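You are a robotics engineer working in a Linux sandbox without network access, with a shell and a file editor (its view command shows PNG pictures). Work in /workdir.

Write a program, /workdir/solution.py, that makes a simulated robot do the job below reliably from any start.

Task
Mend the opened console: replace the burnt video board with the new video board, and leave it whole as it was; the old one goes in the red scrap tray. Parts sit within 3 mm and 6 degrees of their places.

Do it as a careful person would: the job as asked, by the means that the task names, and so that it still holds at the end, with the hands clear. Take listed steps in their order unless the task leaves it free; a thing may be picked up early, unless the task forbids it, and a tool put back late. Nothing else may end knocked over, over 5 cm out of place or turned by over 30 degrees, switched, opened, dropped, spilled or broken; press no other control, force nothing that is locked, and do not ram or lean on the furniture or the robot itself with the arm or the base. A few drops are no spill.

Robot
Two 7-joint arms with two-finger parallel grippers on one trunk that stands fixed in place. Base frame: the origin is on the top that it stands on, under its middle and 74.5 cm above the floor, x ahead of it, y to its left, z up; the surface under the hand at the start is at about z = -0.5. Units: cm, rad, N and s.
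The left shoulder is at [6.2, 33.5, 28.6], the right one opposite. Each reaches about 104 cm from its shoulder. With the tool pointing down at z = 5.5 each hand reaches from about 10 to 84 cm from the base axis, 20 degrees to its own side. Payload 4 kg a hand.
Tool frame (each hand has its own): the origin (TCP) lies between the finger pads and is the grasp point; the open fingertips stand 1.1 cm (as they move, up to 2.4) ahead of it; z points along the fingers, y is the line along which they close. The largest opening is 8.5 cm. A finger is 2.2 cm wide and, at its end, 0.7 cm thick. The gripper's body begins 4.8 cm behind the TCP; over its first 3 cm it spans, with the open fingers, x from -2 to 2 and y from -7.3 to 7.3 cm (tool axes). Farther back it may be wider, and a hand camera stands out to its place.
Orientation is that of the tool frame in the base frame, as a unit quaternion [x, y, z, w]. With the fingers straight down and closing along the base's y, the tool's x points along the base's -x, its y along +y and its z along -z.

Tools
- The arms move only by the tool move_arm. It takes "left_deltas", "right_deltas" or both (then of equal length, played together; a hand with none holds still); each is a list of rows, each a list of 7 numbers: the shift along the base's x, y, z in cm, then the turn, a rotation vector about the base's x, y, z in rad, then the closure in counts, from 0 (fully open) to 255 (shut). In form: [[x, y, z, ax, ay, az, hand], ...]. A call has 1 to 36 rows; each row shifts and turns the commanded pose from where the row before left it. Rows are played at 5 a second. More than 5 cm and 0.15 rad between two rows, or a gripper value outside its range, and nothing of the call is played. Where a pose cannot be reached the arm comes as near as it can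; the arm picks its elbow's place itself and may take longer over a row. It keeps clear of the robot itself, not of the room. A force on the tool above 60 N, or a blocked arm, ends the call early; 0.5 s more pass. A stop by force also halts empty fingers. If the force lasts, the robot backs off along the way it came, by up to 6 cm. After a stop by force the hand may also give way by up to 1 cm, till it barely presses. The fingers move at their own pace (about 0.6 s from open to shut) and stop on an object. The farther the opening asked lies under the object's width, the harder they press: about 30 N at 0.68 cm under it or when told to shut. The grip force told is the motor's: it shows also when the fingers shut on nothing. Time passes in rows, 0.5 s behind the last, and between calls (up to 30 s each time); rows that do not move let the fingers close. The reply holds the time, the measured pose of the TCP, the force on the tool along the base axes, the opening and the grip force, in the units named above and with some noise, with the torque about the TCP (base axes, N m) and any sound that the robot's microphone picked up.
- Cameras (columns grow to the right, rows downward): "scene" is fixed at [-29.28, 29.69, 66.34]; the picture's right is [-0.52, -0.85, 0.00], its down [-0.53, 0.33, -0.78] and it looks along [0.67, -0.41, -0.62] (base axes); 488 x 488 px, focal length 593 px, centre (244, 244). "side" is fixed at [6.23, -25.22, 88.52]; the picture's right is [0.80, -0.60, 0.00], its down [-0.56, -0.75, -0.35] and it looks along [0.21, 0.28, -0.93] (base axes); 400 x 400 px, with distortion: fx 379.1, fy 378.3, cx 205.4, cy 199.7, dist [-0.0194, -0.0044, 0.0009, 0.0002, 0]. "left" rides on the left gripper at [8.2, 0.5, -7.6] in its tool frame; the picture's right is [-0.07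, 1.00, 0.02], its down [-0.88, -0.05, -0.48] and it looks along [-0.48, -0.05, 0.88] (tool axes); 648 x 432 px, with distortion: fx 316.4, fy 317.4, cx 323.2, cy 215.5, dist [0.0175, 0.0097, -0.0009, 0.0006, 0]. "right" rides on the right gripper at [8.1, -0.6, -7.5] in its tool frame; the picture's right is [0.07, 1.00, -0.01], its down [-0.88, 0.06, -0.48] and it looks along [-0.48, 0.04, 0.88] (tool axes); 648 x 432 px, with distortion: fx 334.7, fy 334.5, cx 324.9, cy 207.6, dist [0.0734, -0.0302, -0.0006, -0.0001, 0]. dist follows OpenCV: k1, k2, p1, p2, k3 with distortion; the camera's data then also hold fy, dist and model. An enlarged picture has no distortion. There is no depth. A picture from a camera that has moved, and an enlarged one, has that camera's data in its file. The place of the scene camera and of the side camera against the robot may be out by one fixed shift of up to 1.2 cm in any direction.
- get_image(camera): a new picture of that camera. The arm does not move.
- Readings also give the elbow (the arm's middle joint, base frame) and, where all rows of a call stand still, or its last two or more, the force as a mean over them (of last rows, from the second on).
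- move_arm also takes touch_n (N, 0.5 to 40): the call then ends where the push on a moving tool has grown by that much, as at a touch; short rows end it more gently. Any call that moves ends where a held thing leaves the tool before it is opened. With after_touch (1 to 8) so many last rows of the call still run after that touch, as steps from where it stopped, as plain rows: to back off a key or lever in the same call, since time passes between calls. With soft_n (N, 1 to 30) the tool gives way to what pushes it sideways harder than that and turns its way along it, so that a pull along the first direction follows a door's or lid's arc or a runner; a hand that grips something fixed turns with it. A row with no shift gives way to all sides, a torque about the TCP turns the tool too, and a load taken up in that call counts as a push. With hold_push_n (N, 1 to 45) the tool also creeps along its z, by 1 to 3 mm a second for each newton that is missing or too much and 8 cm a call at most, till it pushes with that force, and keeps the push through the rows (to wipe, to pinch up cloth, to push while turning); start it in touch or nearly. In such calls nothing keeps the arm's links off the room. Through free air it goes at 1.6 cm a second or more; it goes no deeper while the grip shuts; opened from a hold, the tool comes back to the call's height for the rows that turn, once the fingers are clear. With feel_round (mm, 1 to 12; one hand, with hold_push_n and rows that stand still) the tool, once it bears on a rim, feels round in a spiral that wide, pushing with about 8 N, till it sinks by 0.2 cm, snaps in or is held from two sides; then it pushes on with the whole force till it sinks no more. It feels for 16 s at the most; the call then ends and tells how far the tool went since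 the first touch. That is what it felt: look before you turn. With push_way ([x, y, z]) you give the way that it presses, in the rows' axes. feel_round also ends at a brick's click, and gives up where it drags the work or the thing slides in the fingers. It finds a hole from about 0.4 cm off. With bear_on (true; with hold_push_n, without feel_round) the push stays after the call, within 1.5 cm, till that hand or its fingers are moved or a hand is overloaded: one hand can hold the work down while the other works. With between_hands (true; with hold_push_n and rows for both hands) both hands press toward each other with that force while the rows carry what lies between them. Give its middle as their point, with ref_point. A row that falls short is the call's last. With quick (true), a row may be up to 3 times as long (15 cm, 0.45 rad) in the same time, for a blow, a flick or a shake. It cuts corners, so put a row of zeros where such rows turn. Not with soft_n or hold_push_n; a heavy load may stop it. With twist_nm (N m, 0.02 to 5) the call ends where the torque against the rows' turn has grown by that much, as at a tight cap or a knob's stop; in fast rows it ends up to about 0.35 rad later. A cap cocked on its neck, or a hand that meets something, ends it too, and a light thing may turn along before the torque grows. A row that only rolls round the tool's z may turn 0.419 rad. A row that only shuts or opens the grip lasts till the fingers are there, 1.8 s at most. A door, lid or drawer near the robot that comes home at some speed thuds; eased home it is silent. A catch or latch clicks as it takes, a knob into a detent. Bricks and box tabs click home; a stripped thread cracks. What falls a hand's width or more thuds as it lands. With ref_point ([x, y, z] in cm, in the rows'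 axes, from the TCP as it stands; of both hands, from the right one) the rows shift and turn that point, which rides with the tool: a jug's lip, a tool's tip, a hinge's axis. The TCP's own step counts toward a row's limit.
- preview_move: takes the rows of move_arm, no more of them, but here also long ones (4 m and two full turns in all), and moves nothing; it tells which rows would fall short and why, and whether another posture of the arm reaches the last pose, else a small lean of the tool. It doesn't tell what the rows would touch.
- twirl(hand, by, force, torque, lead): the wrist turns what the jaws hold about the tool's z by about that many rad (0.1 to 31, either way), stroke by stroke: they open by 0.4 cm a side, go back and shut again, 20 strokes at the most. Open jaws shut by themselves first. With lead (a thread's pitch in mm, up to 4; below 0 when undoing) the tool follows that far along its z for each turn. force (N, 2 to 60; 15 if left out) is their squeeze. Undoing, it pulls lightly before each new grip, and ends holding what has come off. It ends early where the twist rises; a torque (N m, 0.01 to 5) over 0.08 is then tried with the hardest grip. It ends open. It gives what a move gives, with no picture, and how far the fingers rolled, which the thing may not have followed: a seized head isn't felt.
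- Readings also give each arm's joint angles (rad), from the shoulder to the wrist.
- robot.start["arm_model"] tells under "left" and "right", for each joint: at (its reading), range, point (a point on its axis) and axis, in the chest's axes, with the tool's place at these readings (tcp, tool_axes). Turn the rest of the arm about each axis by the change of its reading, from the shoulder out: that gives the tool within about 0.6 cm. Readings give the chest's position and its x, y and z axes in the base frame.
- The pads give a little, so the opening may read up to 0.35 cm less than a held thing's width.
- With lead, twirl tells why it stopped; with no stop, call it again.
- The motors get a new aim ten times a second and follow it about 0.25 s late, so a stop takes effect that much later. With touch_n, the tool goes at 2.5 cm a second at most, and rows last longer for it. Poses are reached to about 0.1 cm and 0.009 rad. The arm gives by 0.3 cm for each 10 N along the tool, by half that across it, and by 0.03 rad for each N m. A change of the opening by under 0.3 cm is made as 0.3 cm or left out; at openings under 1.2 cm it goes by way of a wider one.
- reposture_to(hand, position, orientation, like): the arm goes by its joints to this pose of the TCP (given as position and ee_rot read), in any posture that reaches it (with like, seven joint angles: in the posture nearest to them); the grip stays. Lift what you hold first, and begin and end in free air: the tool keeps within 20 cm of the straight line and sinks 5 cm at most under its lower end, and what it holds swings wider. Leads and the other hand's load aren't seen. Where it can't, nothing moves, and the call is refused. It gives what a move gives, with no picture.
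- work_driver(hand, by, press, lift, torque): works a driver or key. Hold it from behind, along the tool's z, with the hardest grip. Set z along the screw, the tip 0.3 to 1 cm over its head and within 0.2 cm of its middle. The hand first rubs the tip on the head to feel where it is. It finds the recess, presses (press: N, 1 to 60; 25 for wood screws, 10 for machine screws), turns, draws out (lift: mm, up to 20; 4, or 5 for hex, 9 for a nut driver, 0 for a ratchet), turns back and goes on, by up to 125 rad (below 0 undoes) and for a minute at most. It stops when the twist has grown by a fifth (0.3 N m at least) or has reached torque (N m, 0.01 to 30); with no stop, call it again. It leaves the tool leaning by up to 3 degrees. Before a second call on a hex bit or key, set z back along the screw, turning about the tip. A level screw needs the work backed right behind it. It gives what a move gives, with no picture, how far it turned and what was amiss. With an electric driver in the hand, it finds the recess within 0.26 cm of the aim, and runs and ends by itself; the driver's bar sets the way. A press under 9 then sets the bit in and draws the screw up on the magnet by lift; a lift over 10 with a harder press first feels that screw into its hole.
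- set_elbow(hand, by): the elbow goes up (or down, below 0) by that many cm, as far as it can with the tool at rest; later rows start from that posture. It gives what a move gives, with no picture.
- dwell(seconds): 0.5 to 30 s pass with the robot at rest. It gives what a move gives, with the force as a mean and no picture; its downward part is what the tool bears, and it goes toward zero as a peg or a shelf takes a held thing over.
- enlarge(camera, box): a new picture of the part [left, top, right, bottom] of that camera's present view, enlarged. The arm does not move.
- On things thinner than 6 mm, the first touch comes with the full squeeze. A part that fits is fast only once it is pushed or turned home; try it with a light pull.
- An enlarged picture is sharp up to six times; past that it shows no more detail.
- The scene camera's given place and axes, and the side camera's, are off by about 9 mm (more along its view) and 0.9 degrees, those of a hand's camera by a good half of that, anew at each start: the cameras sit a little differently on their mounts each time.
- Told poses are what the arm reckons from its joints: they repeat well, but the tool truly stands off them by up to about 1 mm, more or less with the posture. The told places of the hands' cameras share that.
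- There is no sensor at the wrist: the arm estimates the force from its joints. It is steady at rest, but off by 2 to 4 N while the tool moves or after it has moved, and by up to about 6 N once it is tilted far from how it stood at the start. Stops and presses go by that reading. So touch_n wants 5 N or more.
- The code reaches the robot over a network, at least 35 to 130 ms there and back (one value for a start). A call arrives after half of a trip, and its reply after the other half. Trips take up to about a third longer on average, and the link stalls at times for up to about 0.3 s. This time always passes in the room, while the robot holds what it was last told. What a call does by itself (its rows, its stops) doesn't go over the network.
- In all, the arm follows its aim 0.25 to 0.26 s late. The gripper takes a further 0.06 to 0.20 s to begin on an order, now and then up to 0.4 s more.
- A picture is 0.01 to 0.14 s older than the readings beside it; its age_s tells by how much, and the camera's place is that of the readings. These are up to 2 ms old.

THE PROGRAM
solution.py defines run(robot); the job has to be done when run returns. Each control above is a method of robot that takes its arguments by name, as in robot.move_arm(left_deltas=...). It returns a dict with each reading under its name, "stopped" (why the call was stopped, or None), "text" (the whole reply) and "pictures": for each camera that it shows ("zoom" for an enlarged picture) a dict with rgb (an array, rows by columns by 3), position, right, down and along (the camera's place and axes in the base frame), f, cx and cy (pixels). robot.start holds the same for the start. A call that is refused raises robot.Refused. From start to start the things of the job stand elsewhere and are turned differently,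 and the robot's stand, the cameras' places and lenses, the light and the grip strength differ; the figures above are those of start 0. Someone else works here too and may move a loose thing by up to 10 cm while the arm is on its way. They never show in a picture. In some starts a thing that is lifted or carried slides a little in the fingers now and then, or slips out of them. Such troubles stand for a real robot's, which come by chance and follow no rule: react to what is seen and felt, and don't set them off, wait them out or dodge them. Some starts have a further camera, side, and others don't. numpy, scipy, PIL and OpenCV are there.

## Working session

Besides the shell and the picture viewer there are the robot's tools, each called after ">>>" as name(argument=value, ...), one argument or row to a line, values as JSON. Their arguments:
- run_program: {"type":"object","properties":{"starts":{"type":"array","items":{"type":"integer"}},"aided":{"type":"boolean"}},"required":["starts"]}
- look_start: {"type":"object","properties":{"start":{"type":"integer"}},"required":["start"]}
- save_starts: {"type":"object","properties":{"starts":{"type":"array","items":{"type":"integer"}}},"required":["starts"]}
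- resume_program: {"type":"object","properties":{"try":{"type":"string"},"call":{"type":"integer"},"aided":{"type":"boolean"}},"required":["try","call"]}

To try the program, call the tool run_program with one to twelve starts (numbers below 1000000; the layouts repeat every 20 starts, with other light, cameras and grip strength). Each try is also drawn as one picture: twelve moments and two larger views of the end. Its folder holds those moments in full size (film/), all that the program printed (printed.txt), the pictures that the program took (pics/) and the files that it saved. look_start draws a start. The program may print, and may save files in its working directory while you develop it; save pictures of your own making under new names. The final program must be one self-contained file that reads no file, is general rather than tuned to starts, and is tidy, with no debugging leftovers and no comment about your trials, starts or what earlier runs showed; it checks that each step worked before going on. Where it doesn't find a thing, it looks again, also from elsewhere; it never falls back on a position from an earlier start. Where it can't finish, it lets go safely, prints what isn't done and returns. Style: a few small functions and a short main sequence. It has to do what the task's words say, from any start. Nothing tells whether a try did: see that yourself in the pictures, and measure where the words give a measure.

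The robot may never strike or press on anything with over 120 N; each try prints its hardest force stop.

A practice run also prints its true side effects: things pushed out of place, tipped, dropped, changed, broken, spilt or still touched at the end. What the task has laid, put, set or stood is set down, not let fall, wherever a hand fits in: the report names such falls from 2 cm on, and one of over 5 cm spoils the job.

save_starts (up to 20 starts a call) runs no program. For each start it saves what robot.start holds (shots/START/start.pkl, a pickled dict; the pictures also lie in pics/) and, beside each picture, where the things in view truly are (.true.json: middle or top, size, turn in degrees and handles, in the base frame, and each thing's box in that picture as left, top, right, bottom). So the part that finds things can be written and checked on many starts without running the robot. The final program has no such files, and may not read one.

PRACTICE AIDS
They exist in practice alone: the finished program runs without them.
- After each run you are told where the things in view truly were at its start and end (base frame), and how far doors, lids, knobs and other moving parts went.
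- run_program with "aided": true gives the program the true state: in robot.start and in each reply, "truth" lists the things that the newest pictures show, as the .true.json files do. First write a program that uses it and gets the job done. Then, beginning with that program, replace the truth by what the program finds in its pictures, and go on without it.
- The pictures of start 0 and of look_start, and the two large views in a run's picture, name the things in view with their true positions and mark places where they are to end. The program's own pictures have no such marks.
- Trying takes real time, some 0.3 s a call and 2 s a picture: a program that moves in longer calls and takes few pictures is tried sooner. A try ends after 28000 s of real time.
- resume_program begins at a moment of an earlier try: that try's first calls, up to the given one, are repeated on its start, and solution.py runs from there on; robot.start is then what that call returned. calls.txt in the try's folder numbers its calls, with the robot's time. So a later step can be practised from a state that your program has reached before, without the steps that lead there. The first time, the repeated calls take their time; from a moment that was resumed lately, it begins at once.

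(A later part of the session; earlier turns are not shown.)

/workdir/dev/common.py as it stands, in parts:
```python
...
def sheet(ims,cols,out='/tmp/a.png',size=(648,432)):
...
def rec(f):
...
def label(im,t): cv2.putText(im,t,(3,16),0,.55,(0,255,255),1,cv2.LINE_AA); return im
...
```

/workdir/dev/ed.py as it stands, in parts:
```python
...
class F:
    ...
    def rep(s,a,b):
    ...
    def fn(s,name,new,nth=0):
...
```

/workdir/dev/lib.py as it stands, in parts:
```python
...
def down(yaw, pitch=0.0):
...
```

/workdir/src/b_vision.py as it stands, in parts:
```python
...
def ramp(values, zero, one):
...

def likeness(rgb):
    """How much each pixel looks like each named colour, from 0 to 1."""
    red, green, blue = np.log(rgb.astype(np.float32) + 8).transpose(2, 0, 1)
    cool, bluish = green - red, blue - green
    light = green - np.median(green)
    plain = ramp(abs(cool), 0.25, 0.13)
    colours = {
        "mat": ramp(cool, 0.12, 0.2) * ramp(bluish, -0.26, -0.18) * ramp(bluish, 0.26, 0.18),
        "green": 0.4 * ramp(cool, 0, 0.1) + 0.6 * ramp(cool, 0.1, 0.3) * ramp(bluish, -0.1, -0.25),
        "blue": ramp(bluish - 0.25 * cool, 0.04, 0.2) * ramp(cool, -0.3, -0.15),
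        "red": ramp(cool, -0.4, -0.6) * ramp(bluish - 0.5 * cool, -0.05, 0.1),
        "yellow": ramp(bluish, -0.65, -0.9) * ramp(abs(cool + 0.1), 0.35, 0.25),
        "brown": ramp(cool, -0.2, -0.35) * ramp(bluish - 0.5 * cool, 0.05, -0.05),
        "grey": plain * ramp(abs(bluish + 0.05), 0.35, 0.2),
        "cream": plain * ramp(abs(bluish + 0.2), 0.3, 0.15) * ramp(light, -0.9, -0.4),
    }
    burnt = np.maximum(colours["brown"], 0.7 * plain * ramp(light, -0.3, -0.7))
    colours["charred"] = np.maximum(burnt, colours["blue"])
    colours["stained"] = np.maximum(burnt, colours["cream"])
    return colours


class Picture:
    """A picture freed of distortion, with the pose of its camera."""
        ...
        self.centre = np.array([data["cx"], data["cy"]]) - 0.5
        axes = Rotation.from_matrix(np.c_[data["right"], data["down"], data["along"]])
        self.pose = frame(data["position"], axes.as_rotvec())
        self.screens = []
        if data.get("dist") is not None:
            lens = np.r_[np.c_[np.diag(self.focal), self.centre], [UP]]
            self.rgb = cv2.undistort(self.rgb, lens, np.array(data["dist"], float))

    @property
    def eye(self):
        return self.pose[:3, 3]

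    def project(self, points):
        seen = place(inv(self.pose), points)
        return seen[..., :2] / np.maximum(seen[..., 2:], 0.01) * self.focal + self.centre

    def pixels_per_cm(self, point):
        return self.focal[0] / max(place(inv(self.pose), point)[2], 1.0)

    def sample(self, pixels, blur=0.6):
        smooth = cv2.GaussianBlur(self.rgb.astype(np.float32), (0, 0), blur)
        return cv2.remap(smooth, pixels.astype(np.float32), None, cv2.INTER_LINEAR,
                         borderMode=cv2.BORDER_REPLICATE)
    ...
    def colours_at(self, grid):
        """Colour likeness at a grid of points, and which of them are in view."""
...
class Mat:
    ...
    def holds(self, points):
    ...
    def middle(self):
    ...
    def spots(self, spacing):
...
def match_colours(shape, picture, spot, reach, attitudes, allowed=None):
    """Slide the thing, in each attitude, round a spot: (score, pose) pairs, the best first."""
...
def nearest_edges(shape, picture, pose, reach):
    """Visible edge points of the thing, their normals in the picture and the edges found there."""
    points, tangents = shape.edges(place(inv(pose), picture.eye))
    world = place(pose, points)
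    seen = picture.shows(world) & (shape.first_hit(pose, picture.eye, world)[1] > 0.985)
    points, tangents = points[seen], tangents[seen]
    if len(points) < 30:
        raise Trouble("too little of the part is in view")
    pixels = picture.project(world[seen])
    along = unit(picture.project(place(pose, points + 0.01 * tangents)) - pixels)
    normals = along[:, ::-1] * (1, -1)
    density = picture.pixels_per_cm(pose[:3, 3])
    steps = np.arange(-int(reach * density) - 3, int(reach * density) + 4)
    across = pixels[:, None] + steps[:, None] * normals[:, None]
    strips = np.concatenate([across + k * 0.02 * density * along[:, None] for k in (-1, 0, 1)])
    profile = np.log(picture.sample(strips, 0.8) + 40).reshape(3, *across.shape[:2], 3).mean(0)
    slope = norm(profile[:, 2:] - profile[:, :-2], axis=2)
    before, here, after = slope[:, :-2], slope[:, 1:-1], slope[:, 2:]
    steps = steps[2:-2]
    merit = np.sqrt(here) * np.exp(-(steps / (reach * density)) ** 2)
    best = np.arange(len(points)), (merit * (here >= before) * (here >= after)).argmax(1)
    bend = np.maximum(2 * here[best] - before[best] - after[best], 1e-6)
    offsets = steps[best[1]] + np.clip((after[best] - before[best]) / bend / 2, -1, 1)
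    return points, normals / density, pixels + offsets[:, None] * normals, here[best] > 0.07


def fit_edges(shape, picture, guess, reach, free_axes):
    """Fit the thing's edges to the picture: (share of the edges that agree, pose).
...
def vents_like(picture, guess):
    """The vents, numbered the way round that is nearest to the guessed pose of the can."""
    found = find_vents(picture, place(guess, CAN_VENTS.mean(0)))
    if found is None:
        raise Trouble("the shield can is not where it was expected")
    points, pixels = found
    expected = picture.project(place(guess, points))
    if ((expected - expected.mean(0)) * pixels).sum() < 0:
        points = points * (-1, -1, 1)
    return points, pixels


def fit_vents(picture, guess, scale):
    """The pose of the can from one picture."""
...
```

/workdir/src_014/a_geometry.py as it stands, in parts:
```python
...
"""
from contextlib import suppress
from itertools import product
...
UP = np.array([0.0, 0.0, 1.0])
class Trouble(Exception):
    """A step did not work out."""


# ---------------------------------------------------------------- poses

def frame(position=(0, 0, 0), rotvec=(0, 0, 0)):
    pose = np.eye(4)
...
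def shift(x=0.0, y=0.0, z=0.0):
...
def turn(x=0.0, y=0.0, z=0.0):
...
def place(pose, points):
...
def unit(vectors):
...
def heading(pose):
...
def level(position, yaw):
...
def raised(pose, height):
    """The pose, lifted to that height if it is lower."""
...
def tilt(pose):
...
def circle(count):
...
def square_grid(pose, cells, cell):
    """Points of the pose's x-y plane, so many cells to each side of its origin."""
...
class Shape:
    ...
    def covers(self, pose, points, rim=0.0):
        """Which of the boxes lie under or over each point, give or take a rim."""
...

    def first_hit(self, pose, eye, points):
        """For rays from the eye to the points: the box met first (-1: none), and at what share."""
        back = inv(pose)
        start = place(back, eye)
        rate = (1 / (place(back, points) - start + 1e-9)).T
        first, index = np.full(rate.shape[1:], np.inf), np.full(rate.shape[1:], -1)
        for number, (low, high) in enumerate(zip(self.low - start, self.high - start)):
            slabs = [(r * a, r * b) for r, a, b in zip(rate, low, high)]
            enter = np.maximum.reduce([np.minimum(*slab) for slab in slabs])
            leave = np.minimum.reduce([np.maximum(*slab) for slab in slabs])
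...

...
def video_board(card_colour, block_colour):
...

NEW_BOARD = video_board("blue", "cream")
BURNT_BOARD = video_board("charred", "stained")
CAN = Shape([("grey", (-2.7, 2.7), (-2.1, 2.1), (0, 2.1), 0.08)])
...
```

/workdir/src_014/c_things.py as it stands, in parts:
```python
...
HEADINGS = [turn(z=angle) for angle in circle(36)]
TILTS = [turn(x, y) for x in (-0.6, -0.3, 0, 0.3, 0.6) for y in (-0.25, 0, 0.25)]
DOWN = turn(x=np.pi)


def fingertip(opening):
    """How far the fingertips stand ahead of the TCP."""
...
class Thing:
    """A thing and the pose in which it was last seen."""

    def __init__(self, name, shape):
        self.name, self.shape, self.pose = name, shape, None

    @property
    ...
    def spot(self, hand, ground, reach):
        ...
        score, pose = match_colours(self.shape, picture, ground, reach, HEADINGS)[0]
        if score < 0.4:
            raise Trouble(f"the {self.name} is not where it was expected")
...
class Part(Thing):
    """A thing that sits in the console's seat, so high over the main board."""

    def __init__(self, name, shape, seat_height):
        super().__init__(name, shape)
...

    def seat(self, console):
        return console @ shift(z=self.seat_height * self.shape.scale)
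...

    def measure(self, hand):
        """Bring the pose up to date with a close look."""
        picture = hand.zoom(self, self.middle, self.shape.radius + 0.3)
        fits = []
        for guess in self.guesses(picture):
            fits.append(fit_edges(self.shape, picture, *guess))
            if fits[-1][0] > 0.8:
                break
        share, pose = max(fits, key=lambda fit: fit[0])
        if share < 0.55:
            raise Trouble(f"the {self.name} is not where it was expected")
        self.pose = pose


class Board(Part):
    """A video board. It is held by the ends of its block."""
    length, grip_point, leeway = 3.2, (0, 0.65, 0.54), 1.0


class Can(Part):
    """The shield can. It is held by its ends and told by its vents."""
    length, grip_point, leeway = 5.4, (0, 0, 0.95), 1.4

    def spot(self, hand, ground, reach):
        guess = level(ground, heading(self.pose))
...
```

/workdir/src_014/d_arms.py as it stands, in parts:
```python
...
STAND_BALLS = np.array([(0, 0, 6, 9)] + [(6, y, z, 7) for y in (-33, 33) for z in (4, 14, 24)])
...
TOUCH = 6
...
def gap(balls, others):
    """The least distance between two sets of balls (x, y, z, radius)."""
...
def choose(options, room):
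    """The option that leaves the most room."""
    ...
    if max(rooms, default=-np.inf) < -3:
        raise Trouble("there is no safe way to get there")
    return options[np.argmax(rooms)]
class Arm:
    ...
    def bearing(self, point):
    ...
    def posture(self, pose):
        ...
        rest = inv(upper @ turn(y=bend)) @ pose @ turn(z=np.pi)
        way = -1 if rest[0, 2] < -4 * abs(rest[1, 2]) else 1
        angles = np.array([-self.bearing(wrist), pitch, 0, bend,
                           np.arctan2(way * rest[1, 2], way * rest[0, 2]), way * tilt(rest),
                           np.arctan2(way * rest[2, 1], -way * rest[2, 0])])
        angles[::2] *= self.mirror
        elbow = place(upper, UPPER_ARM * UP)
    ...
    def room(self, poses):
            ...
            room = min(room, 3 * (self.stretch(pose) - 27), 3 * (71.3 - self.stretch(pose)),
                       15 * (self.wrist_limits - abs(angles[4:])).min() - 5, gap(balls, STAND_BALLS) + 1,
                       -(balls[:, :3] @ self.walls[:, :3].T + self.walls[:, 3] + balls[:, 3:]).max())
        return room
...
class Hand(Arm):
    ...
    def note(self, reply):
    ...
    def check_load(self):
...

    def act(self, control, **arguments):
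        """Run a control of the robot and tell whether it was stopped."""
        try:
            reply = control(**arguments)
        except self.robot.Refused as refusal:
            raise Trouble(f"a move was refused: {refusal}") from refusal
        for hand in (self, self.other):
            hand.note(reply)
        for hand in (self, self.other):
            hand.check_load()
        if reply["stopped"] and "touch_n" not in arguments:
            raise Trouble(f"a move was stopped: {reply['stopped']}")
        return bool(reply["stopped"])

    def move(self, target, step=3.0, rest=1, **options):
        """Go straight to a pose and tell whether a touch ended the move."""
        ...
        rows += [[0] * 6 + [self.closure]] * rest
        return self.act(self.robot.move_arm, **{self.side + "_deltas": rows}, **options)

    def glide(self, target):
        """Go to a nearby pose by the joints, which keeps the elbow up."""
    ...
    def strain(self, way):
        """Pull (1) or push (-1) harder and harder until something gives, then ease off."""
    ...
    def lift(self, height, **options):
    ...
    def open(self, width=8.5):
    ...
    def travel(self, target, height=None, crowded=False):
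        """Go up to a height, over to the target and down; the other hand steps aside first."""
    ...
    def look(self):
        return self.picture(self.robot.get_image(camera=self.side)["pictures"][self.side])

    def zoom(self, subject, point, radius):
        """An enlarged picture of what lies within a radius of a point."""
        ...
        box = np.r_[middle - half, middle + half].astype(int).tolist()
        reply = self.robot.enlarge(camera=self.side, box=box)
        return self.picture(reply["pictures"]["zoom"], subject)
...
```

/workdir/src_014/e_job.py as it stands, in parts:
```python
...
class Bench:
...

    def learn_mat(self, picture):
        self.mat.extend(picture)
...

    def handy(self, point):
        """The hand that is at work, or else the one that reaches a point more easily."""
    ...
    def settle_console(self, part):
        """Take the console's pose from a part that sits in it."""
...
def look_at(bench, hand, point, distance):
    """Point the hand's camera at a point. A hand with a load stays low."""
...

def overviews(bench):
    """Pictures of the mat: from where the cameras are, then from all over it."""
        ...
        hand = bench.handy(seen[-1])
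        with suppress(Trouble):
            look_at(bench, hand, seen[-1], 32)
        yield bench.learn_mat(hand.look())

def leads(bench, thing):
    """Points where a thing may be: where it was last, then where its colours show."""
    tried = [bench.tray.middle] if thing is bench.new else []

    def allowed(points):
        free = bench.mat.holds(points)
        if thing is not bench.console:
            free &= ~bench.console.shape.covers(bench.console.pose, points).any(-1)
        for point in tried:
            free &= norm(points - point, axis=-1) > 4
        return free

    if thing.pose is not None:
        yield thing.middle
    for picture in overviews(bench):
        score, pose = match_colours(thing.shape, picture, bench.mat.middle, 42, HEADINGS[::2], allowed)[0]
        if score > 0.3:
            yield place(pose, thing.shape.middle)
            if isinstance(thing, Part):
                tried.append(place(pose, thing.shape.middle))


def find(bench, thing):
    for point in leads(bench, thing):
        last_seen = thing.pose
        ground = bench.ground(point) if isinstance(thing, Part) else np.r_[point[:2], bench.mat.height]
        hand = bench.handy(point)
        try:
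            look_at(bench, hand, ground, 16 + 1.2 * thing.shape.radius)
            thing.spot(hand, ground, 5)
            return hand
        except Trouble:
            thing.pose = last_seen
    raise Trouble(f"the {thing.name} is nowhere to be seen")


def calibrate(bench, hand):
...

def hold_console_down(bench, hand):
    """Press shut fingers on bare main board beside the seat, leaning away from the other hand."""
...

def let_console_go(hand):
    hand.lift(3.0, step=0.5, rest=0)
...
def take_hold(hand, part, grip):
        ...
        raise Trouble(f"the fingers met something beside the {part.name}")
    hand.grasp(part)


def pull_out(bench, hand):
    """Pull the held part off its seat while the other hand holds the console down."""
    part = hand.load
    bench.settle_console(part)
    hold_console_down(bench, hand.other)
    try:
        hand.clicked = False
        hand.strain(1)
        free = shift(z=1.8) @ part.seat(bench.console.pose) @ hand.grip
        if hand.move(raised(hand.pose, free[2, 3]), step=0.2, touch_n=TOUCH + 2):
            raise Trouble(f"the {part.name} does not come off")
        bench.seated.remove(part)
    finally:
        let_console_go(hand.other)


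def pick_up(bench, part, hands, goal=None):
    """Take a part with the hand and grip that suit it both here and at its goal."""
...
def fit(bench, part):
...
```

View /tmp/a.png

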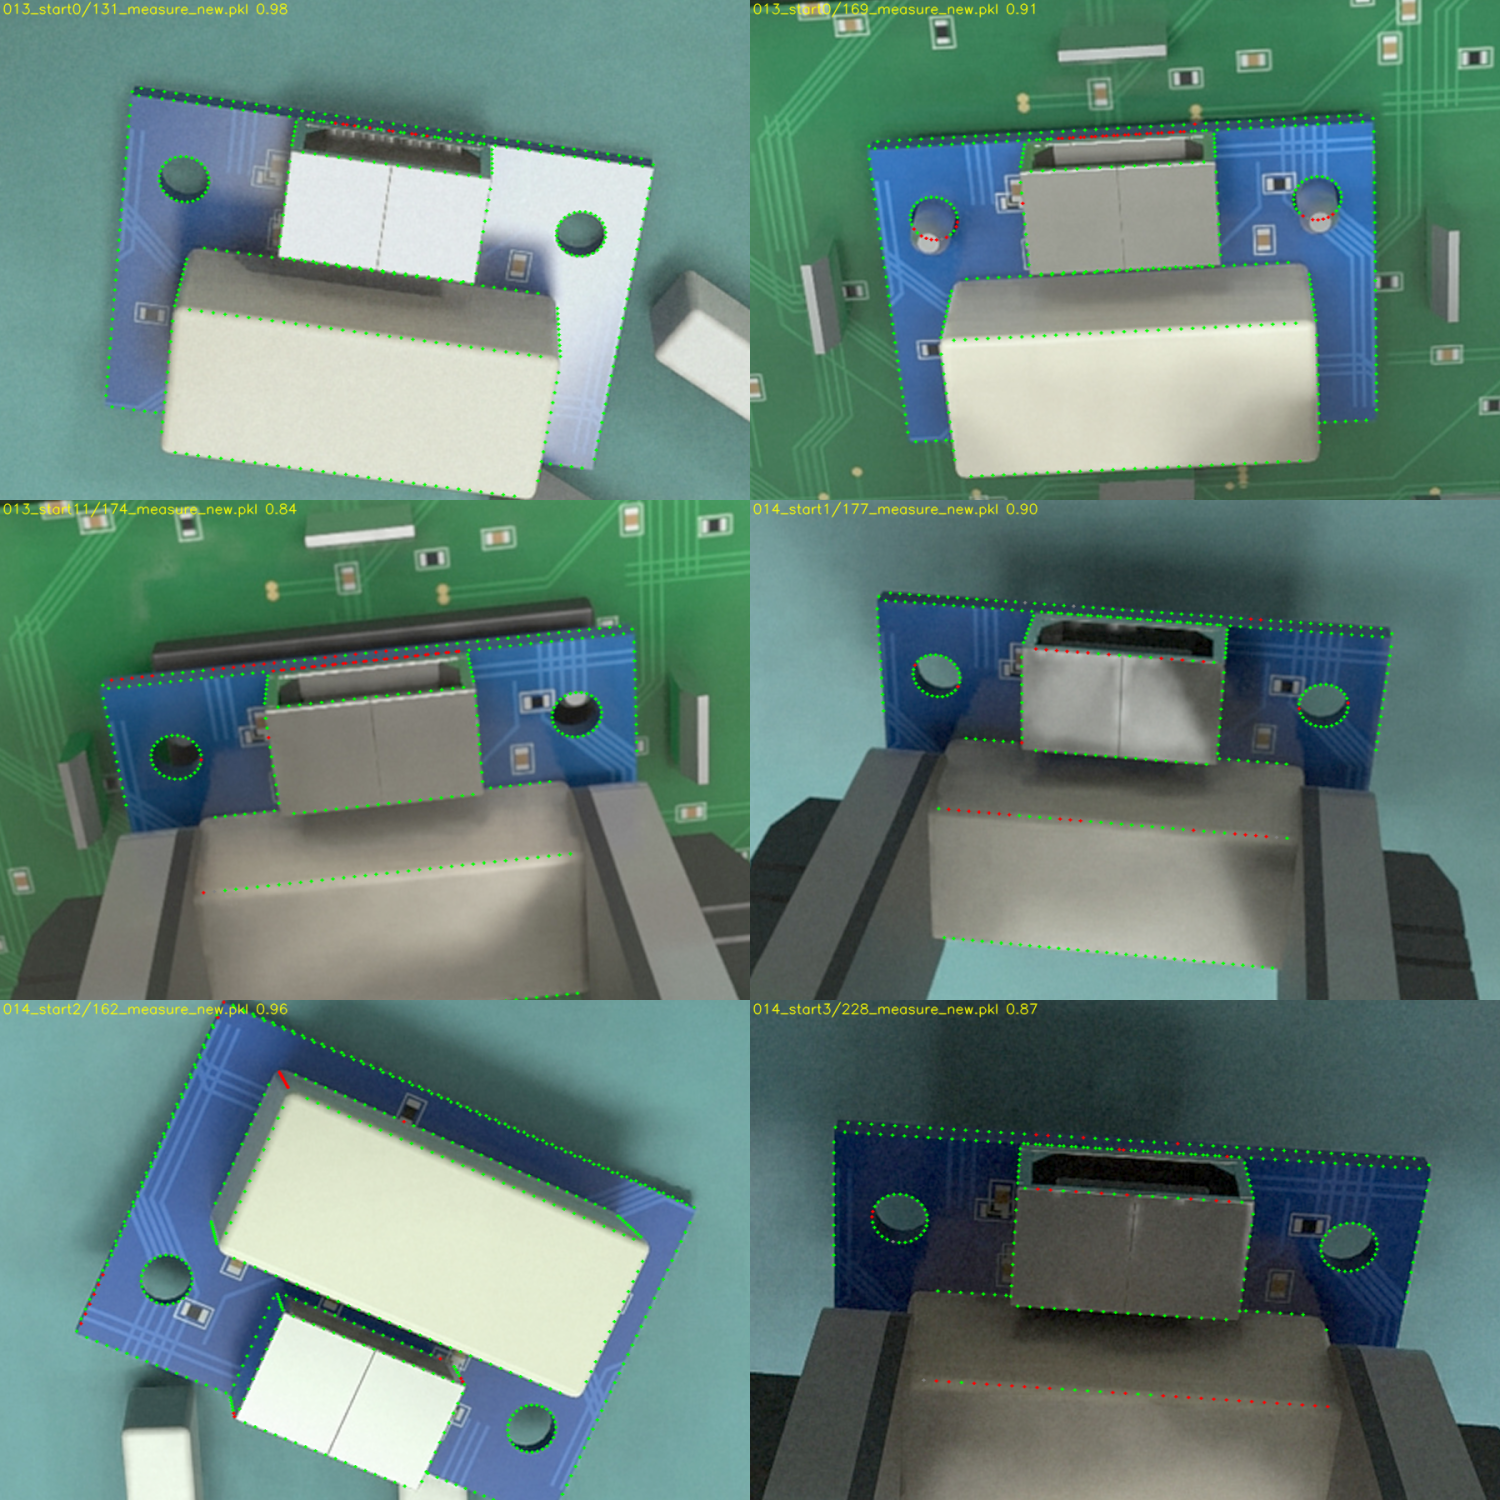

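```bash
cd /workdir && cat > solution.py <<'E'
def show(d):
    print(d['right_position'], d['right_force'], d['right_width'], d['time_s'], '|', d['stopped'], [l for l in d['text'].split('\n') if l and not l.startswith(('left_', 'right_', 'chest', 'time_s', 'left joints', 'right joints', 'stopped'))], [k for k in d if not k.startswith(('left_','right_'))])
def run(robot):
    show(robot.start)
    show(robot.move_arm(right_deltas=[[0.2,0.2,0,0,0,0,255]]+[[0]*6+[255]]))
    show(robot.move_arm(right_deltas=[[0,0,-.1,0,0,0,255]]*15,touch_n=6))
    d=robot.move_arm(right_deltas=[[0]*6+[255]]*3,hold_push_n=10,feel_round=4); show(d)
    print([t for t in robot.get_image(camera='right')['truth'] if 'new' in t['name'] or 'console' in t['name']])
    show(robot.move_arm(right_deltas=[[0]*6+[255]]*2))
    for i in range(5): show(robot.move_arm(right_deltas=[[0,0,-.1,0,0,0,255]]*3+[[0]*6+[255]]))
E
```

```text
(no output)
```

>>> resume_program(
  try="014_start2",
  call=206,
  aided=true,
)

```text
start 2: the program ran to its end; ended at 276 s after 10 calls; force stops 0; side effects: vp new is still touched; picture: runs/015_start2/film.png
truly, at the start (base frame, cm): new video board middle [37.4, -20.5, 0.9], turned -120.0 degrees; steel shield can middle [31.4, -6.5, 2.5], turned -88.0 degrees; red scrap tray top [38.2, 20.7, 0.2], turned -97.0 degrees; red scrap tray middle [38.2, 20.7, 1.1], turned 83.0 degrees; opened console middle [37.1, -1.3, 2.2], turned -88.0 degrees; video board leaflet middle [62.2, -4.5, 12.3], turned -92.0 degrees; teal job board middle [34.3, -2.4, -0.2], turned -92.0 degrees
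truly, at the end (base frame, cm): new video board middle [31.5, -6.5, 2.5], turned -89.0 degrees; steel shield can middle [24.2, -6.6, 0.8], turned -88.0 degrees; red scrap tray top [38.2, 20.7, 0.2], turned -97.0 degrees; teal job board middle [34.3, -2.4, -0.2], turned -92.0 degrees; opened console middle [37.1, -1.2, 2.2], turned -88.0 degrees; red scrap tray middle [38.2, 20.7, 1.1], turned 83.0 degrees; video board leaflet middle [62.2, -4.5, 12.3], turned -92.0 degrees
arm_model']
[32.25, -6.39, 5.69] [0.0, -0.5, -0.9] 3.2 262.3 | None [] ['stopped', 'text', 'time_s', "right joints allow a turn about the tool's z of", 'chest position', 'chest axes', 'truth', 'pictures']
[32.25, -6.37, 5.56] [0.3, -0.4, -0.4] 3.2 263.9 | stopped in row 5 (right hand): the force on the tool changed by as much as was asked; the commanded pose now lies on the row's line, as far along as the tool got [] ['stopped', 'text', 'time_s', "right joints allow a turn about the tool's z of", 'chest position', 'chest axes', 'stopped in row 5 (right hand)', 'truth', 'pictures']
[32.17, -6.56, 4.96] [-0.3, -0.4, 2.0] 3.2 268.5 | stopped in row 3 (right hand): it sank and bears again, or is held from two sides; the commanded pose is now the measured one ['the right tool went since the first touch: [-0.1, -0.19, -0.59]'] ['stopped', 'text', 'time_s', "right joints allow a turn about the tool's z of", 'the right tool went since the first touch', 'chest position', 'chest axes', 'stopped in row 3 (right hand)', 'truth', 'pictures']
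[{'name': 'new video board', 'centre': [31.5, -6.5, 2.6], 'size': [4.4, 3.0, 1.4], 'yaw': -89.0, 'tilt': 2, 'foot_top_z': [1.9, 3.4]}, {'name': 'opened console', 'centre': [37.1, -1.2, 2.2], 'size': [25.1, 18.1, 4.9], 'yaw': -88.0, 'tilt': 0, 'foot_top_z': [-0.2, 4.7]}]
[32.17, -6.56, 4.96] [-0.4, -0.3, 1.9] 3.2 269.5 | None [] ['stopped', 'text', 'time_s', "right joints allow a turn about the tool's z of", 'chest position', 'chest axes', 'truth', 'pictures']
[32.18, -6.52, 4.89] [-1.3, -1.0, 7.6] 3.2 270.9 | None [] ['stopped', 'text', 'time_s', "right joints allow a turn about the tool's z of", 'chest position', 'chest axes', 'truth', 'pictures']
[32.18, -6.49, 4.87] [-2.2, -2.0, 14.3] 3.2 272.2 | None [] ['stopped', 'text', 'time_s', "right joints allow a turn about the tool's z of", 'chest position', 'chest axes', 'truth', 'pictures']
[32.19, -6.49, 4.85] [-2.9, -3.1, 19.2] 3.2 273.5 | None [] ['stopped', 'text', 'time_s', "right joints allow a turn about the tool's z of", 'chest position', 'chest axes', 'truth', 'pictures']
[32.15, -6.48, 4.76] [-5.8, -0.8, 28.1] 3.2 274.9 | None ['heard: snap'] ['stopped', 'text', 'time_s', "right joints allow a turn about the tool's z of", 'chest position', 'chest axes', 'heard', 'truth', 'pictures']
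[32.16, -6.48, 4.75] [-6.2, -1.5, 30.7] 3.2 276.2 | None [] ['stopped', 'text', 'time_s', "right joints allow a turn about the tool's z of", 'chest position', 'chest axes', 'truth', 'pictures']
```

```bash
cd /workdir && cat > /tmp/bb.py <<'E'
exec(open('/workdir/dev/common.py').read())
ims=[]
fs=sorted(glob.glob('runs/01[34]_start*/*spot_burnt.pkl'))
print(len(fs))
for f in fs:
    d=rec(f); ims.append(label(d['pic'].rgb[...,::-1].copy(),f[5:-15]+' '+d['err'][:8]))
for r in sorted(glob.glob('runs/014_start*')):
    for f in sorted(glob.glob(r+'/*measure_burnt.pkl'))[:1]:
        d=rec(f); ims.append(label(d['pic'].rgb[...,::-1].copy(),f[5:-15]+' '+d['err'][:8]))
sheet(ims,4,size=(390,260))
E
python /tmp/bb.py
```

```text
16
```

View /tmp/a.png

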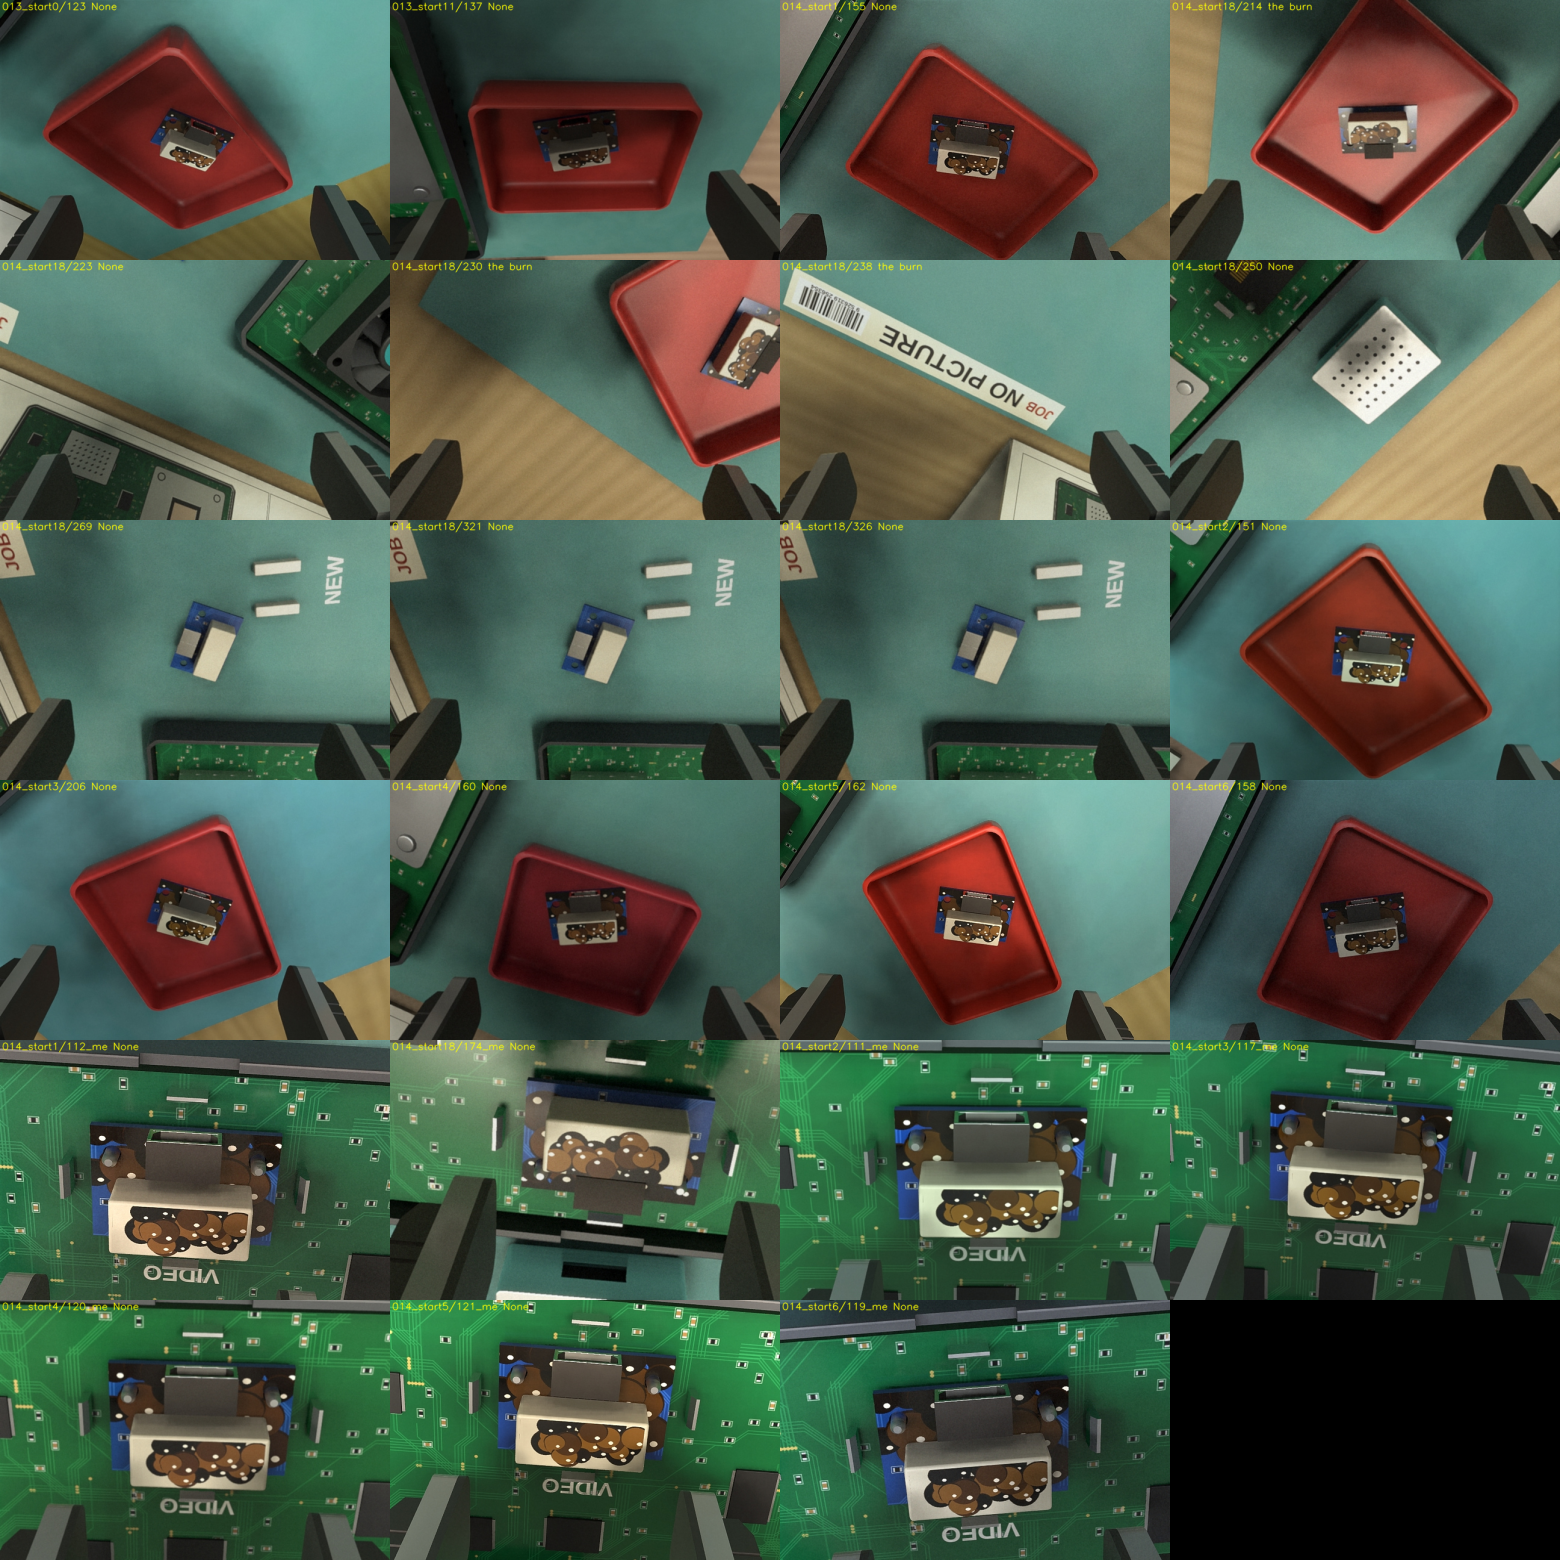

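```bash
cd /workdir && python - <<'E'
import sys; sys.path.insert(0,'/workdir/dev')
from ed import F
with F('a') as f:
    f.rep('from contextlib import suppress','from contextlib import contextmanager, suppress')
    f.rep('NEW_BOARD = video_board("blue", "cream")','NEW_BOARD = video_board("glossy blue", "cream")')
    f.rep('video_board("charred", "stained")','video_board("charred", "blotched")')
    f.rep('''    def first_hit(self''','''    def distance(self, pose, points):
        points = place(inv(pose), points)[..., None, :]
        return norm(points - np.clip(points, self.low, self.high), axis=-1).min(-1)

    def first_hit(self''')
with F('b') as f:
    f.rep('''def likeness(rgb):''','''def roughness(values):
    return cv2.blur(abs(values - cv2.blur(values, (3, 3))), (5, 5))


def likeness(rgb):''')
    f.rep('''    burnt = np.maximum(colours["brown"], 0.7 * plain * ramp(light, -0.3, -0.7))
    colours["charred"] = np.maximum(burnt, colours["blue"])
    colours["stained"] = np.maximum(burnt, colours["cream"])
''','''    burnt = np.maximum(colours["brown"], 0.7 * colours["grey"])
    colours["glossy blue"] = np.maximum(colours["blue"], 0.4 * colours["cream"])
    colours["charred"] = np.maximum(burnt, 0.7 * colours["blue"])
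    colours["blotched"] = burnt * colours["mottled"]
''')
    f.rep('''        "brown": ramp(cool, -0.2, -0.35) *''','''        "brown": ramp(cool, -0.08, -0.2) *''')
    f.rep('''ramp(light, -0.9, -0.4),
''','''ramp(light, -0.9, -0.4),
        "mottled": ramp(roughness(green), 0.02, 0.06),
''')
with F('c') as f:
    f.rep('''TILTS = [turn(x, y) for x in (-0.6, -0.3, 0, 0.3, 0.6) for y in (-0.25, 0, 0.25)]
''','''SWINGS = [turn(x=angle) for angle in (-0.6, -0.3, 0, 0.3, 0.6)]
TILTS = [turn(z=z) @ turn(y=y) @ swing for z in (-0.17, 0, 0.17) for y in (-0.25, 0, 0.25)
         for swing in SWINGS]
''')
    f.rep('''    """A thing and the pose in which it was last seen."""
''','''    """A thing and the pose in which it was last seen."""
    least_likeness = 0.4
''')
    f.rep('if score < 0.4:','if score < self.least_likeness:')
    f.rep('''so high over the main board."""
''','''so high over the main board."""
    least_likeness = 0.15
''')
    f.fn('guesses','''
    def guesses(self, picture, held):
        """Starts for the edge fit: first as if little had changed, then by the colours."""
        steady, loose = ("", "x") if held else ("z", "xyz")
        yield self.pose, 0.12, steady
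        yield self.pose, 0.3, steady
        yield self.pose, 0.25, loose
        ground = np.r_[self.middle[:2], place(self.pose, self.shape.corners)[:, 2].min()]
        for way_round in [self.pose] if held else [self.pose, self.pose @ turn(z=np.pi)]:
            attitudes = [way_round @ lean for lean in (SWINGS if held else TILTS)]
            for _, pose in match_colours(self.shape, picture, ground, 1.5, attitudes)[:5]:
                yield pose, 0.25, loose
                yield frame(unit(picture.eye - pose[:3, 3])) @ pose, 0.25, loose
''')
    f.fn('measure','''
    def measure(self, hand):
        """Bring the pose up to date with a close look. A new tilt has to fit clearly better."""
        picture = hand.zoom(self, self.middle, self.shape.radius + 0.3)
        fits = []
        for guess, reach, free_axes in self.guesses(picture, hand.load is self):
            share, pose = fit_edges(self.shape, picture, guess, reach, free_axes)
            fits.append((share - 0.1 * ("x" in free_axes), pose))
            if fits[-1][0] > 0.75:
                break
        share, pose = max(fits, key=lambda fit: fit[0])
        if share < 0.5 or not self.looks_right(picture, pose):
            raise Trouble(f"the {self.name} is not where it was expected")
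        self.pose = pose

    def looks_right(self, picture, pose):
        return True
''')
    f.rep('''(0, 0.65, 0.54), 1.0
''','''(0, 0.65, 0.54), 1.0

    def looks_right(self, picture, pose):
        """The top of the block is mottled on the burnt board and plain on the new one."""
        top = pose @ frame(self.shape.scale * np.array([0, 0.5, 1.34]))
        colours, _ = picture.colours_at(square_grid(top, 8, 0.13)[5:-5])
        return (colours["mottled"].mean() > 0.4) == ("blotched" in self.shape.colours)
''')
E
cat > /tmp/sp.py <<'E'
exec(open('/workdir/dev/common.py').read())
NM={'new':'new video board','burnt':'burnt video board'}
for k in ('burnt','new'):
  for f in sorted(glob.glob(f'runs/01[34]_start*/*spot_{k}.pkl')):
    d=rec(f); r=match_colours(d['shape'],d['pic'],*d['args'],HEADINGS)[0]; t=d['truth']
    print(f[5:-4],'%.2f'%r[0],(place(r[1],d['shape'].middle)-t['centre'])[:2].round(1),'%.0f'%((np.degrees(heading(r[1]))-t['yaw']+180)%360-180))
for k in ('burnt','new'):
  v=[]
  for f in sorted(glob.glob(f'runs/01[34]_start*/*measure_{k}.pkl')):
    d=rec(f)
    if d['err']!='None': continue
    top=d['after']@frame(d['scale']*np.array([0,.5,1.34])); g=square_grid(top,8,.13)[5:-5]; p=d['pic']
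    cell=.13*p.pixels_per_cm(g.mean((0,1)))
    v.append(roughness(np.log(p.sample(p.project(g),np.clip(cell/3,.5,3))[...,1]+8)).mean())
  print(k,np.sort(v))
E
python /tmp/sp.py
```

```text
013_start0/123_spot_burnt 0.65 [0.5 0.7] -6
013_start11/137_spot_burnt 0.64 [ 0.5 -0.8] 4
014_start1/155_spot_burnt 0.75 [ 0.3 -0. ] 2
014_start18/214_spot_burnt 0.56 [-0.1  0. ] -3
014_start18/223_spot_burnt 0.30 [-17.5 -32.1] -13
014_start18/230_spot_burnt -0.15 [13.3  5.2] 27
014_start18/238_spot_burnt 0.27 [-38.1 -41.8] 157
014_start18/250_spot_burnt 0.66 [-27.9  -2.8] 157
014_start18/269_spot_burnt 0.35 [-31.  -24.9] -43
014_start18/321_spot_burnt 0.37 [-31.1 -24.9] -43
014_start18/326_spot_burnt 0.36 [-31.1 -24.9] -43
014_start2/151_spot_burnt 0.75 [0.2 0.3] 1
014_start3/206_spot_burnt 0.74 [0.3 0.3] -2
014_start4/160_spot_burnt 0.75 [0.3 0.2] -1
014_start5/162_spot_burnt 0.78 [0.3 0.2] -1
014_start6/158_spot_burnt 0.72 [0.3 0.1] 4
013_start0/130_spot_new 0.86 [-0.   0.1] -1
013_start11/150_spot_new 1.03 [ 0.1 -0.5] 4
014_start1/165_spot_new 0.98 [-0.1 -0.1] -5
014_start2/161_spot_new 1.00 [-0.2  0.1] -1
014_start2/249_spot_new 1.08 [ 0.1 -0. ] -2
014_start3/216_spot_new 0.65 [-0.  0.] 4
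014_start4/170_spot_new 0.72 [-0.1 -0.1] 3
014_start5/174_spot_new 0.05 [-19.1  -1.4] -79
014_start5/181_spot_new 0.94 [-0.6  0.2] 1
014_start6/167_spot_new 0.91 [-0.2 -0.1] 4
burnt [0.002 0.002 0.002 0.007 0.014 0.016 0.116 0.126 0.152 0.152 0.154 0.159 0.16  0.161 0.163 0.164 0.164 0.166 0.166 0.168 0.169 0.169 0.17  0.171 0.171 0.172 0.173 0.178
 0.178 0.179 0.18  0.184 0.184 0.185]
new [0.001 0.001 0.001 0.001 0.002 0.002 0.002 0.003 0.003 0.003 0.003 0.004 0.004 0.004 0.004 0.004 0.005 0.005 0.005 0.005 0.005 0.005 0.006 0.006 0.006 0.007 0.008 0.01
 0.011 0.012 0.013 0.013 0.014 0.016 0.016 0.017 0.017 0.017 0.018 0.019 0.019 0.019 0.019 0.019 0.019 0.02  0.022 0.022 0.022 0.022 0.022 0.023 0.023 0.024 0.024 0.024
 0.024 0.024 0.024 0.025 0.025 0.025 0.026 0.026 0.026 0.028 0.028 0.029 0.095 0.101 0.114 0.119 0.125 0.141 0.144]
```

```bash
cd /workdir && python - <<'E'
import sys; sys.path.insert(0,'/workdir/dev')
from ed import F
with F('b') as f:
    f.rep('ramp(roughness(green), 0.02, 0.06)','ramp(roughness(green), 0.04, 0.08)')
with F('c') as f:
    f.fn('looks_right','',0); f.rep('self.pose = pose\n\nclass Board','self.pose = pose\n\n\nclass Board')
    f.rep('if share < 0.5 or not self.looks_right(picture, pose):','if share < 0.5:')
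    f.rep('''    least_likeness = 0.15
''','')
    f.fn('spot','',1)
    f.fn('spot','''
    def spot(self, hand, ground, allowed=None):
        """Find the thing by its colours, near a point of the ground."""
        picture = hand.zoom(self, ground, self.shape.radius + SEARCH)
        score, pose = match_colours(self.shape, picture, ground, SEARCH, HEADINGS, allowed)[0]
        if score < self.least_likeness:
            raise Trouble(f"the {self.name} is not where it was expected")
        self.pose = pose
''',0)
    f.rep('''(0, 0.65, 0.54), 1.0
''','''(0, 0.65, 0.54), 1.0
    least_likeness = 0.2
''')
    f.fn('looks_right','''
    def spot(self, hand, ground, allowed=None):
        """The top of the block is mottled on the burnt board and plain on the new one."""
        super().spot(hand, ground, allowed)
        self.measure(hand)
        top = square_grid(self.pose @ frame(self.top), 8, 0.13)[5:-5]
        colours, _ = hand.zoom(self, self.middle, self.shape.radius).colours_at(top)
        if (colours["mottled"].mean() > 0.5) != ("blotched" in self.shape.colours):
            raise Trouble(f"this is not the {self.name}")
''')
    f.fn('spot','''
    def spot(self, hand, ground, allowed=None):
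        guess = level(ground, heading(self.pose))
        self.pose = fit_vents(hand.zoom(self, ground + UP, SEARCH + 2), guess, self.shape.scale)
''',2)
    f.rep('''    def seat(self, console):''','''    @property
    def top(self):
        """The middle of the uppermost face, in the part's own frame."""
        box = self.shape.high[:, 2].argmax()
        return np.r_[(self.shape.low + self.shape.high)[box, :2] / 2, self.shape.high[box, 2]]

    def seat(self, console):''')
    f.rep('DOWN = turn(x=np.pi)\n','DOWN = turn(x=np.pi)\nSEARCH = 5.0\n')
with F('d') as f:
    f.rep('''        way = -1 if rest[0, 2] < -4 * abs(rest[1, 2]) else 1
        angles = np.array([-self.bearing(wrist), pitch, 0, bend,
                           np.arctan2(way * rest[1, 2], way * rest[0, 2]), way * tilt(rest),
                           np.arctan2(way * rest[2, 1], -way * rest[2, 0])])
''','''        angles = np.array([-self.bearing(wrist), pitch, 0, bend, np.arctan2(rest[1, 2], rest[0, 2]),
                           tilt(rest), np.arctan2(rest[2, 1], -rest[2, 0])])
''')
    f.rep('''15 * (self.wrist_limits - abs(angles[4:])).min() - 5, gap(balls, STAND_BALLS) + 1,
''','''15 * (self.wrist_limits - abs(angles[4:])).min() - 5, 20 * angles[5] - 4,
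                       gap(balls, STAND_BALLS) + 1,
''')
    f.fn('act','''
    def act(self, control, **arguments):
        """Run a control of the robot, take in its readings and return its reply."""
        try:
            reply = control(**arguments)
        except self.robot.Refused as refusal:
            raise Trouble(f"a call was refused: {refusal}") from refusal
        for hand in (self, self.other):
            hand.note(reply)
        for hand in (self, self.other):
            hand.check_load()
        if reply["stopped"] and not {"touch_n", "feel_round"} & set(arguments):
            raise Trouble(f"a move was stopped: {reply['stopped']}")
        return reply
''')
    f.rep('''        return self.act(self.robot.move_arm, **{self.side + "_deltas": rows}, **options)
''','''        reply = self.act(self.robot.move_arm, **{self.side + "_deltas": rows}, **options)
        return bool(reply["stopped"])
''')
    f.rep('''self.robot.get_image(camera=self.side)["pictures"]''','''self.act(self.robot.get_image, camera=self.side)["pictures"]''')
    f.rep('self.robot.enlarge(camera=self.side, box=box)','self.act(self.robot.enlarge, camera=self.side, box=box)')
    f.fn('grasp','''
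    def grasp(self, part, grip):
        self.open(0)
        self.load, self.grip = part, grip
        self.check_load()
''')
with F('e') as f:
    f.fn('overviews','')
    f.rep('''    def handy(self''','''    def may_lie(self, thing, points):
        """Which points are on the mat and not taken by another part."""
        free = self.mat.holds(points)
        for part in (self.can, self.burnt, self.new):
            if isinstance(thing, Part) and part is not thing and part.pose is not None:
                free &= norm(points - part.middle, axis=-1) > part.shape.radius
        return free

    def handy(self''')
    f.fn('leads','''
def leads(bench, thing):
    """Points where a thing may be: where it was last, where its colours show, then everywhere."""
    origin = bench.mat.middle if thing.pose is None else thing.middle
    tried = []

    def untried(points):
        return np.all([norm((points - old)[..., :2], axis=-1) > SEARCH for old in tried], axis=0)

    def allowed(points):
        in_console = bench.console.pose is not None and bench.in_console(points)
        return bench.may_lie(thing, points) & untried(points) & (thing is bench.console or ~in_console)

    def sightings(pictures):
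        for picture in map(bench.learn_mat, pictures):
            score, pose = match_colours(thing.shape, picture, bench.mat.middle, 42, HEADINGS[::2], allowed)[0]
            if score > 0.3:
                tried.append(place(pose, thing.shape.middle))
                yield tried[-1]

    if thing.pose is not None:
        yield origin
    yield from sightings(bench.fixed_pictures())
    while True:
        yield from sightings(hand.look() for hand in bench.hands)
        unseen = [spot for spot in bench.mat.spots(2 * SEARCH - 1) if untried(spot)]
        if not unseen:
            return
        tried.append(min(unseen, key=lambda spot: norm(spot - origin)))
        yield tried[-1]
''')
E
grep -n "def leads" -B4 src/e_job.py
```

```text
64-        hand.travel(hand.best_view(point, distance))
65-        hand.open()
66-
67-
68:def leads(bench, thing):
```

```bash
cd /workdir && python - <<'E'
import sys,re; sys.path.insert(0,'/workdir/dev')
from ed import F
with F('a') as f:
    f.rep('''    """A step did not work out."""
''','''    """A step did not work out."""


class NotFound(Trouble):
    """A thing, or a way to it, is not where it was looked for."""
''')
with F('b') as f:
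    f.s=f.s.replace('raise Trouble("too little','raise NotFound("too little').replace('raise Trouble("the shield can is not','raise NotFound("the shield can is not')
with F('c') as f:
    f.s=f.s.replace('raise Trouble(','raise NotFound(')
with F('d') as f:
    f.rep('raise Trouble("there is no safe','raise NotFound("there is no safe')
with F('e') as f:
    f.fn('ground','''
    def in_console(self, points):
        return self.console.shape.covers(self.console.pose, points).any(-1)

    def ground(self, thing, point):
        """Where a thing would stand under a point: on the mat or, a part, on the main board."""
        inside = isinstance(thing, Part) and self.in_console(point)
        return np.r_[point[:2], self.console.pose[2, 3] if inside else self.mat.height]
''')
    f.rep('''    def learn_mat(self''','''    def fixed_pictures(self):
        for camera in self.fixed_cameras:
            yield Picture(self.robot.get_image(camera=camera)["pictures"][camera])

    def learn_mat(self''')
    f.rep('''        in_console = bench.console.pose is not None and bench.in_console(points)
        return bench.may_lie(thing, points) & untried(points) & (thing is bench.console or ~in_console)
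''','''        free = bench.may_lie(thing, points) & untried(points)
        return free if thing is bench.console else free & ~bench.in_console(points)
''')
    f.rep('spots(2 * SEARCH - 1)','spots(1.6 * SEARCH)')
    f.fn('find','''
def find(bench, thing):
    """Follow the leads until a close look shows the thing, and return the hand that saw it."""
    last_seen = thing.pose
    for point in leads(bench, thing):
        ground, hand = bench.ground(thing, point), bench.handy(point)
        try:
            look_at(bench, hand, ground, 16 + 1.2 * thing.shape.radius)
            thing.spot(hand, ground, lambda points: bench.may_lie(thing, points))
            return hand
        except NotFound:
            thing.pose = last_seen
    raise Trouble(f"the {thing.name} is nowhere to be seen")
''')
    f.rep('''    with suppress(Trouble):
        part.measure(hand)''','''    with suppress(NotFound):
        part.measure(hand)''')
    f.fn('let_console_go','')
    f.fn('hold_console_down','''
def bracing_poses(bench, hand):
    """The way of shut fingers to bare main board beside the seat, leaning away from the other hand."""
    console = bench.console
    other = hand.other.balls([hand.other.pose, shift(z=2) @ hand.other.pose])
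    spot = console.pose @ frame(console.shape.scale * np.array([3.7, 3.3, 0]))

    def poses(way, lean, roll):
        start, tool = spot @ turn(z=way) @ shift(z=1.4), turn(z=roll) @ DOWN @ shift(z=-fingertip(0))
        return [start @ shift(15, 0, 7) @ tool, start @ turn(y=lean) @ shift(z=3) @ tool,
                start @ turn(y=lean) @ tool]

    def room(way_in):
        balls = hand.balls(way_in)
        below = (console.shape.distance(console.pose, balls[:, :3] - 1.4 * UP) - balls[:, 3]).min()
        return min(hand.room(way_in), gap(balls, other) + 1, below + 1)

    return choose([poses(*option) for option in product(np.arange(0.3, 1.9, 0.3), (0.5, 0.6, 0.7), circle(16))],
                  room)


@contextmanager
def holding_console_down(bench, hand):
    upright, leaning, low = bracing_poses(bench, hand)
    hand.open(0)
    hand.travel(upright, crowded=True)
    try:
        hand.glide(leaning)
        hand.move(low, step=1.0)
        if not hand.lift(-1.8, step=0.15, touch_n=TOUCH):
            raise Trouble("the fingers did not meet the console")
        hand.move(hand.pose, rest=8, hold_push_n=38, push_way=[0, 0, -1], bear_on=True)
        yield
    finally:
        hand.lift(3.5, step=0.5, rest=0)
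        hand.move(leaning, step=1.0, rest=0)
        hand.glide(upright)
''')
    f.rep('hand.grasp(part)','hand.grasp(part, grip)')
    f.fn('pull_out','''
def pull_out(bench, hand):
    """Pull the held part off its seat while the other hand holds the console down."""
    part = hand.load
    bench.settle_console(part)
    free = shift(z=1.8) @ hand.pose
    with holding_console_down(bench, hand.other):
        hand.clicked = False
        try:
            hand.strain(1)
            hand.clicked |= not hand.move(raised(hand.pose, free[2, 3]), step=0.2, touch_n=2 * TOUCH)
        finally:
            if hand.clicked:
                bench.seated.remove(part)
    if part in bench.seated:
        raise Trouble(f"the {part.name} does not come off")
''')
E
sed -n '/^def pick_up/,$p' src/e_job.py | head -5
```

```text
def pick_up(bench, part, hands, goal=None):
    """Take a part with the hand and grip that suit it both here and at its goal."""
    if part not in bench.seated:
        find(bench, part)
    poses = [part.pose, part.pose @ shift(z=3.5)] + ([] if goal is None else [goal])
```

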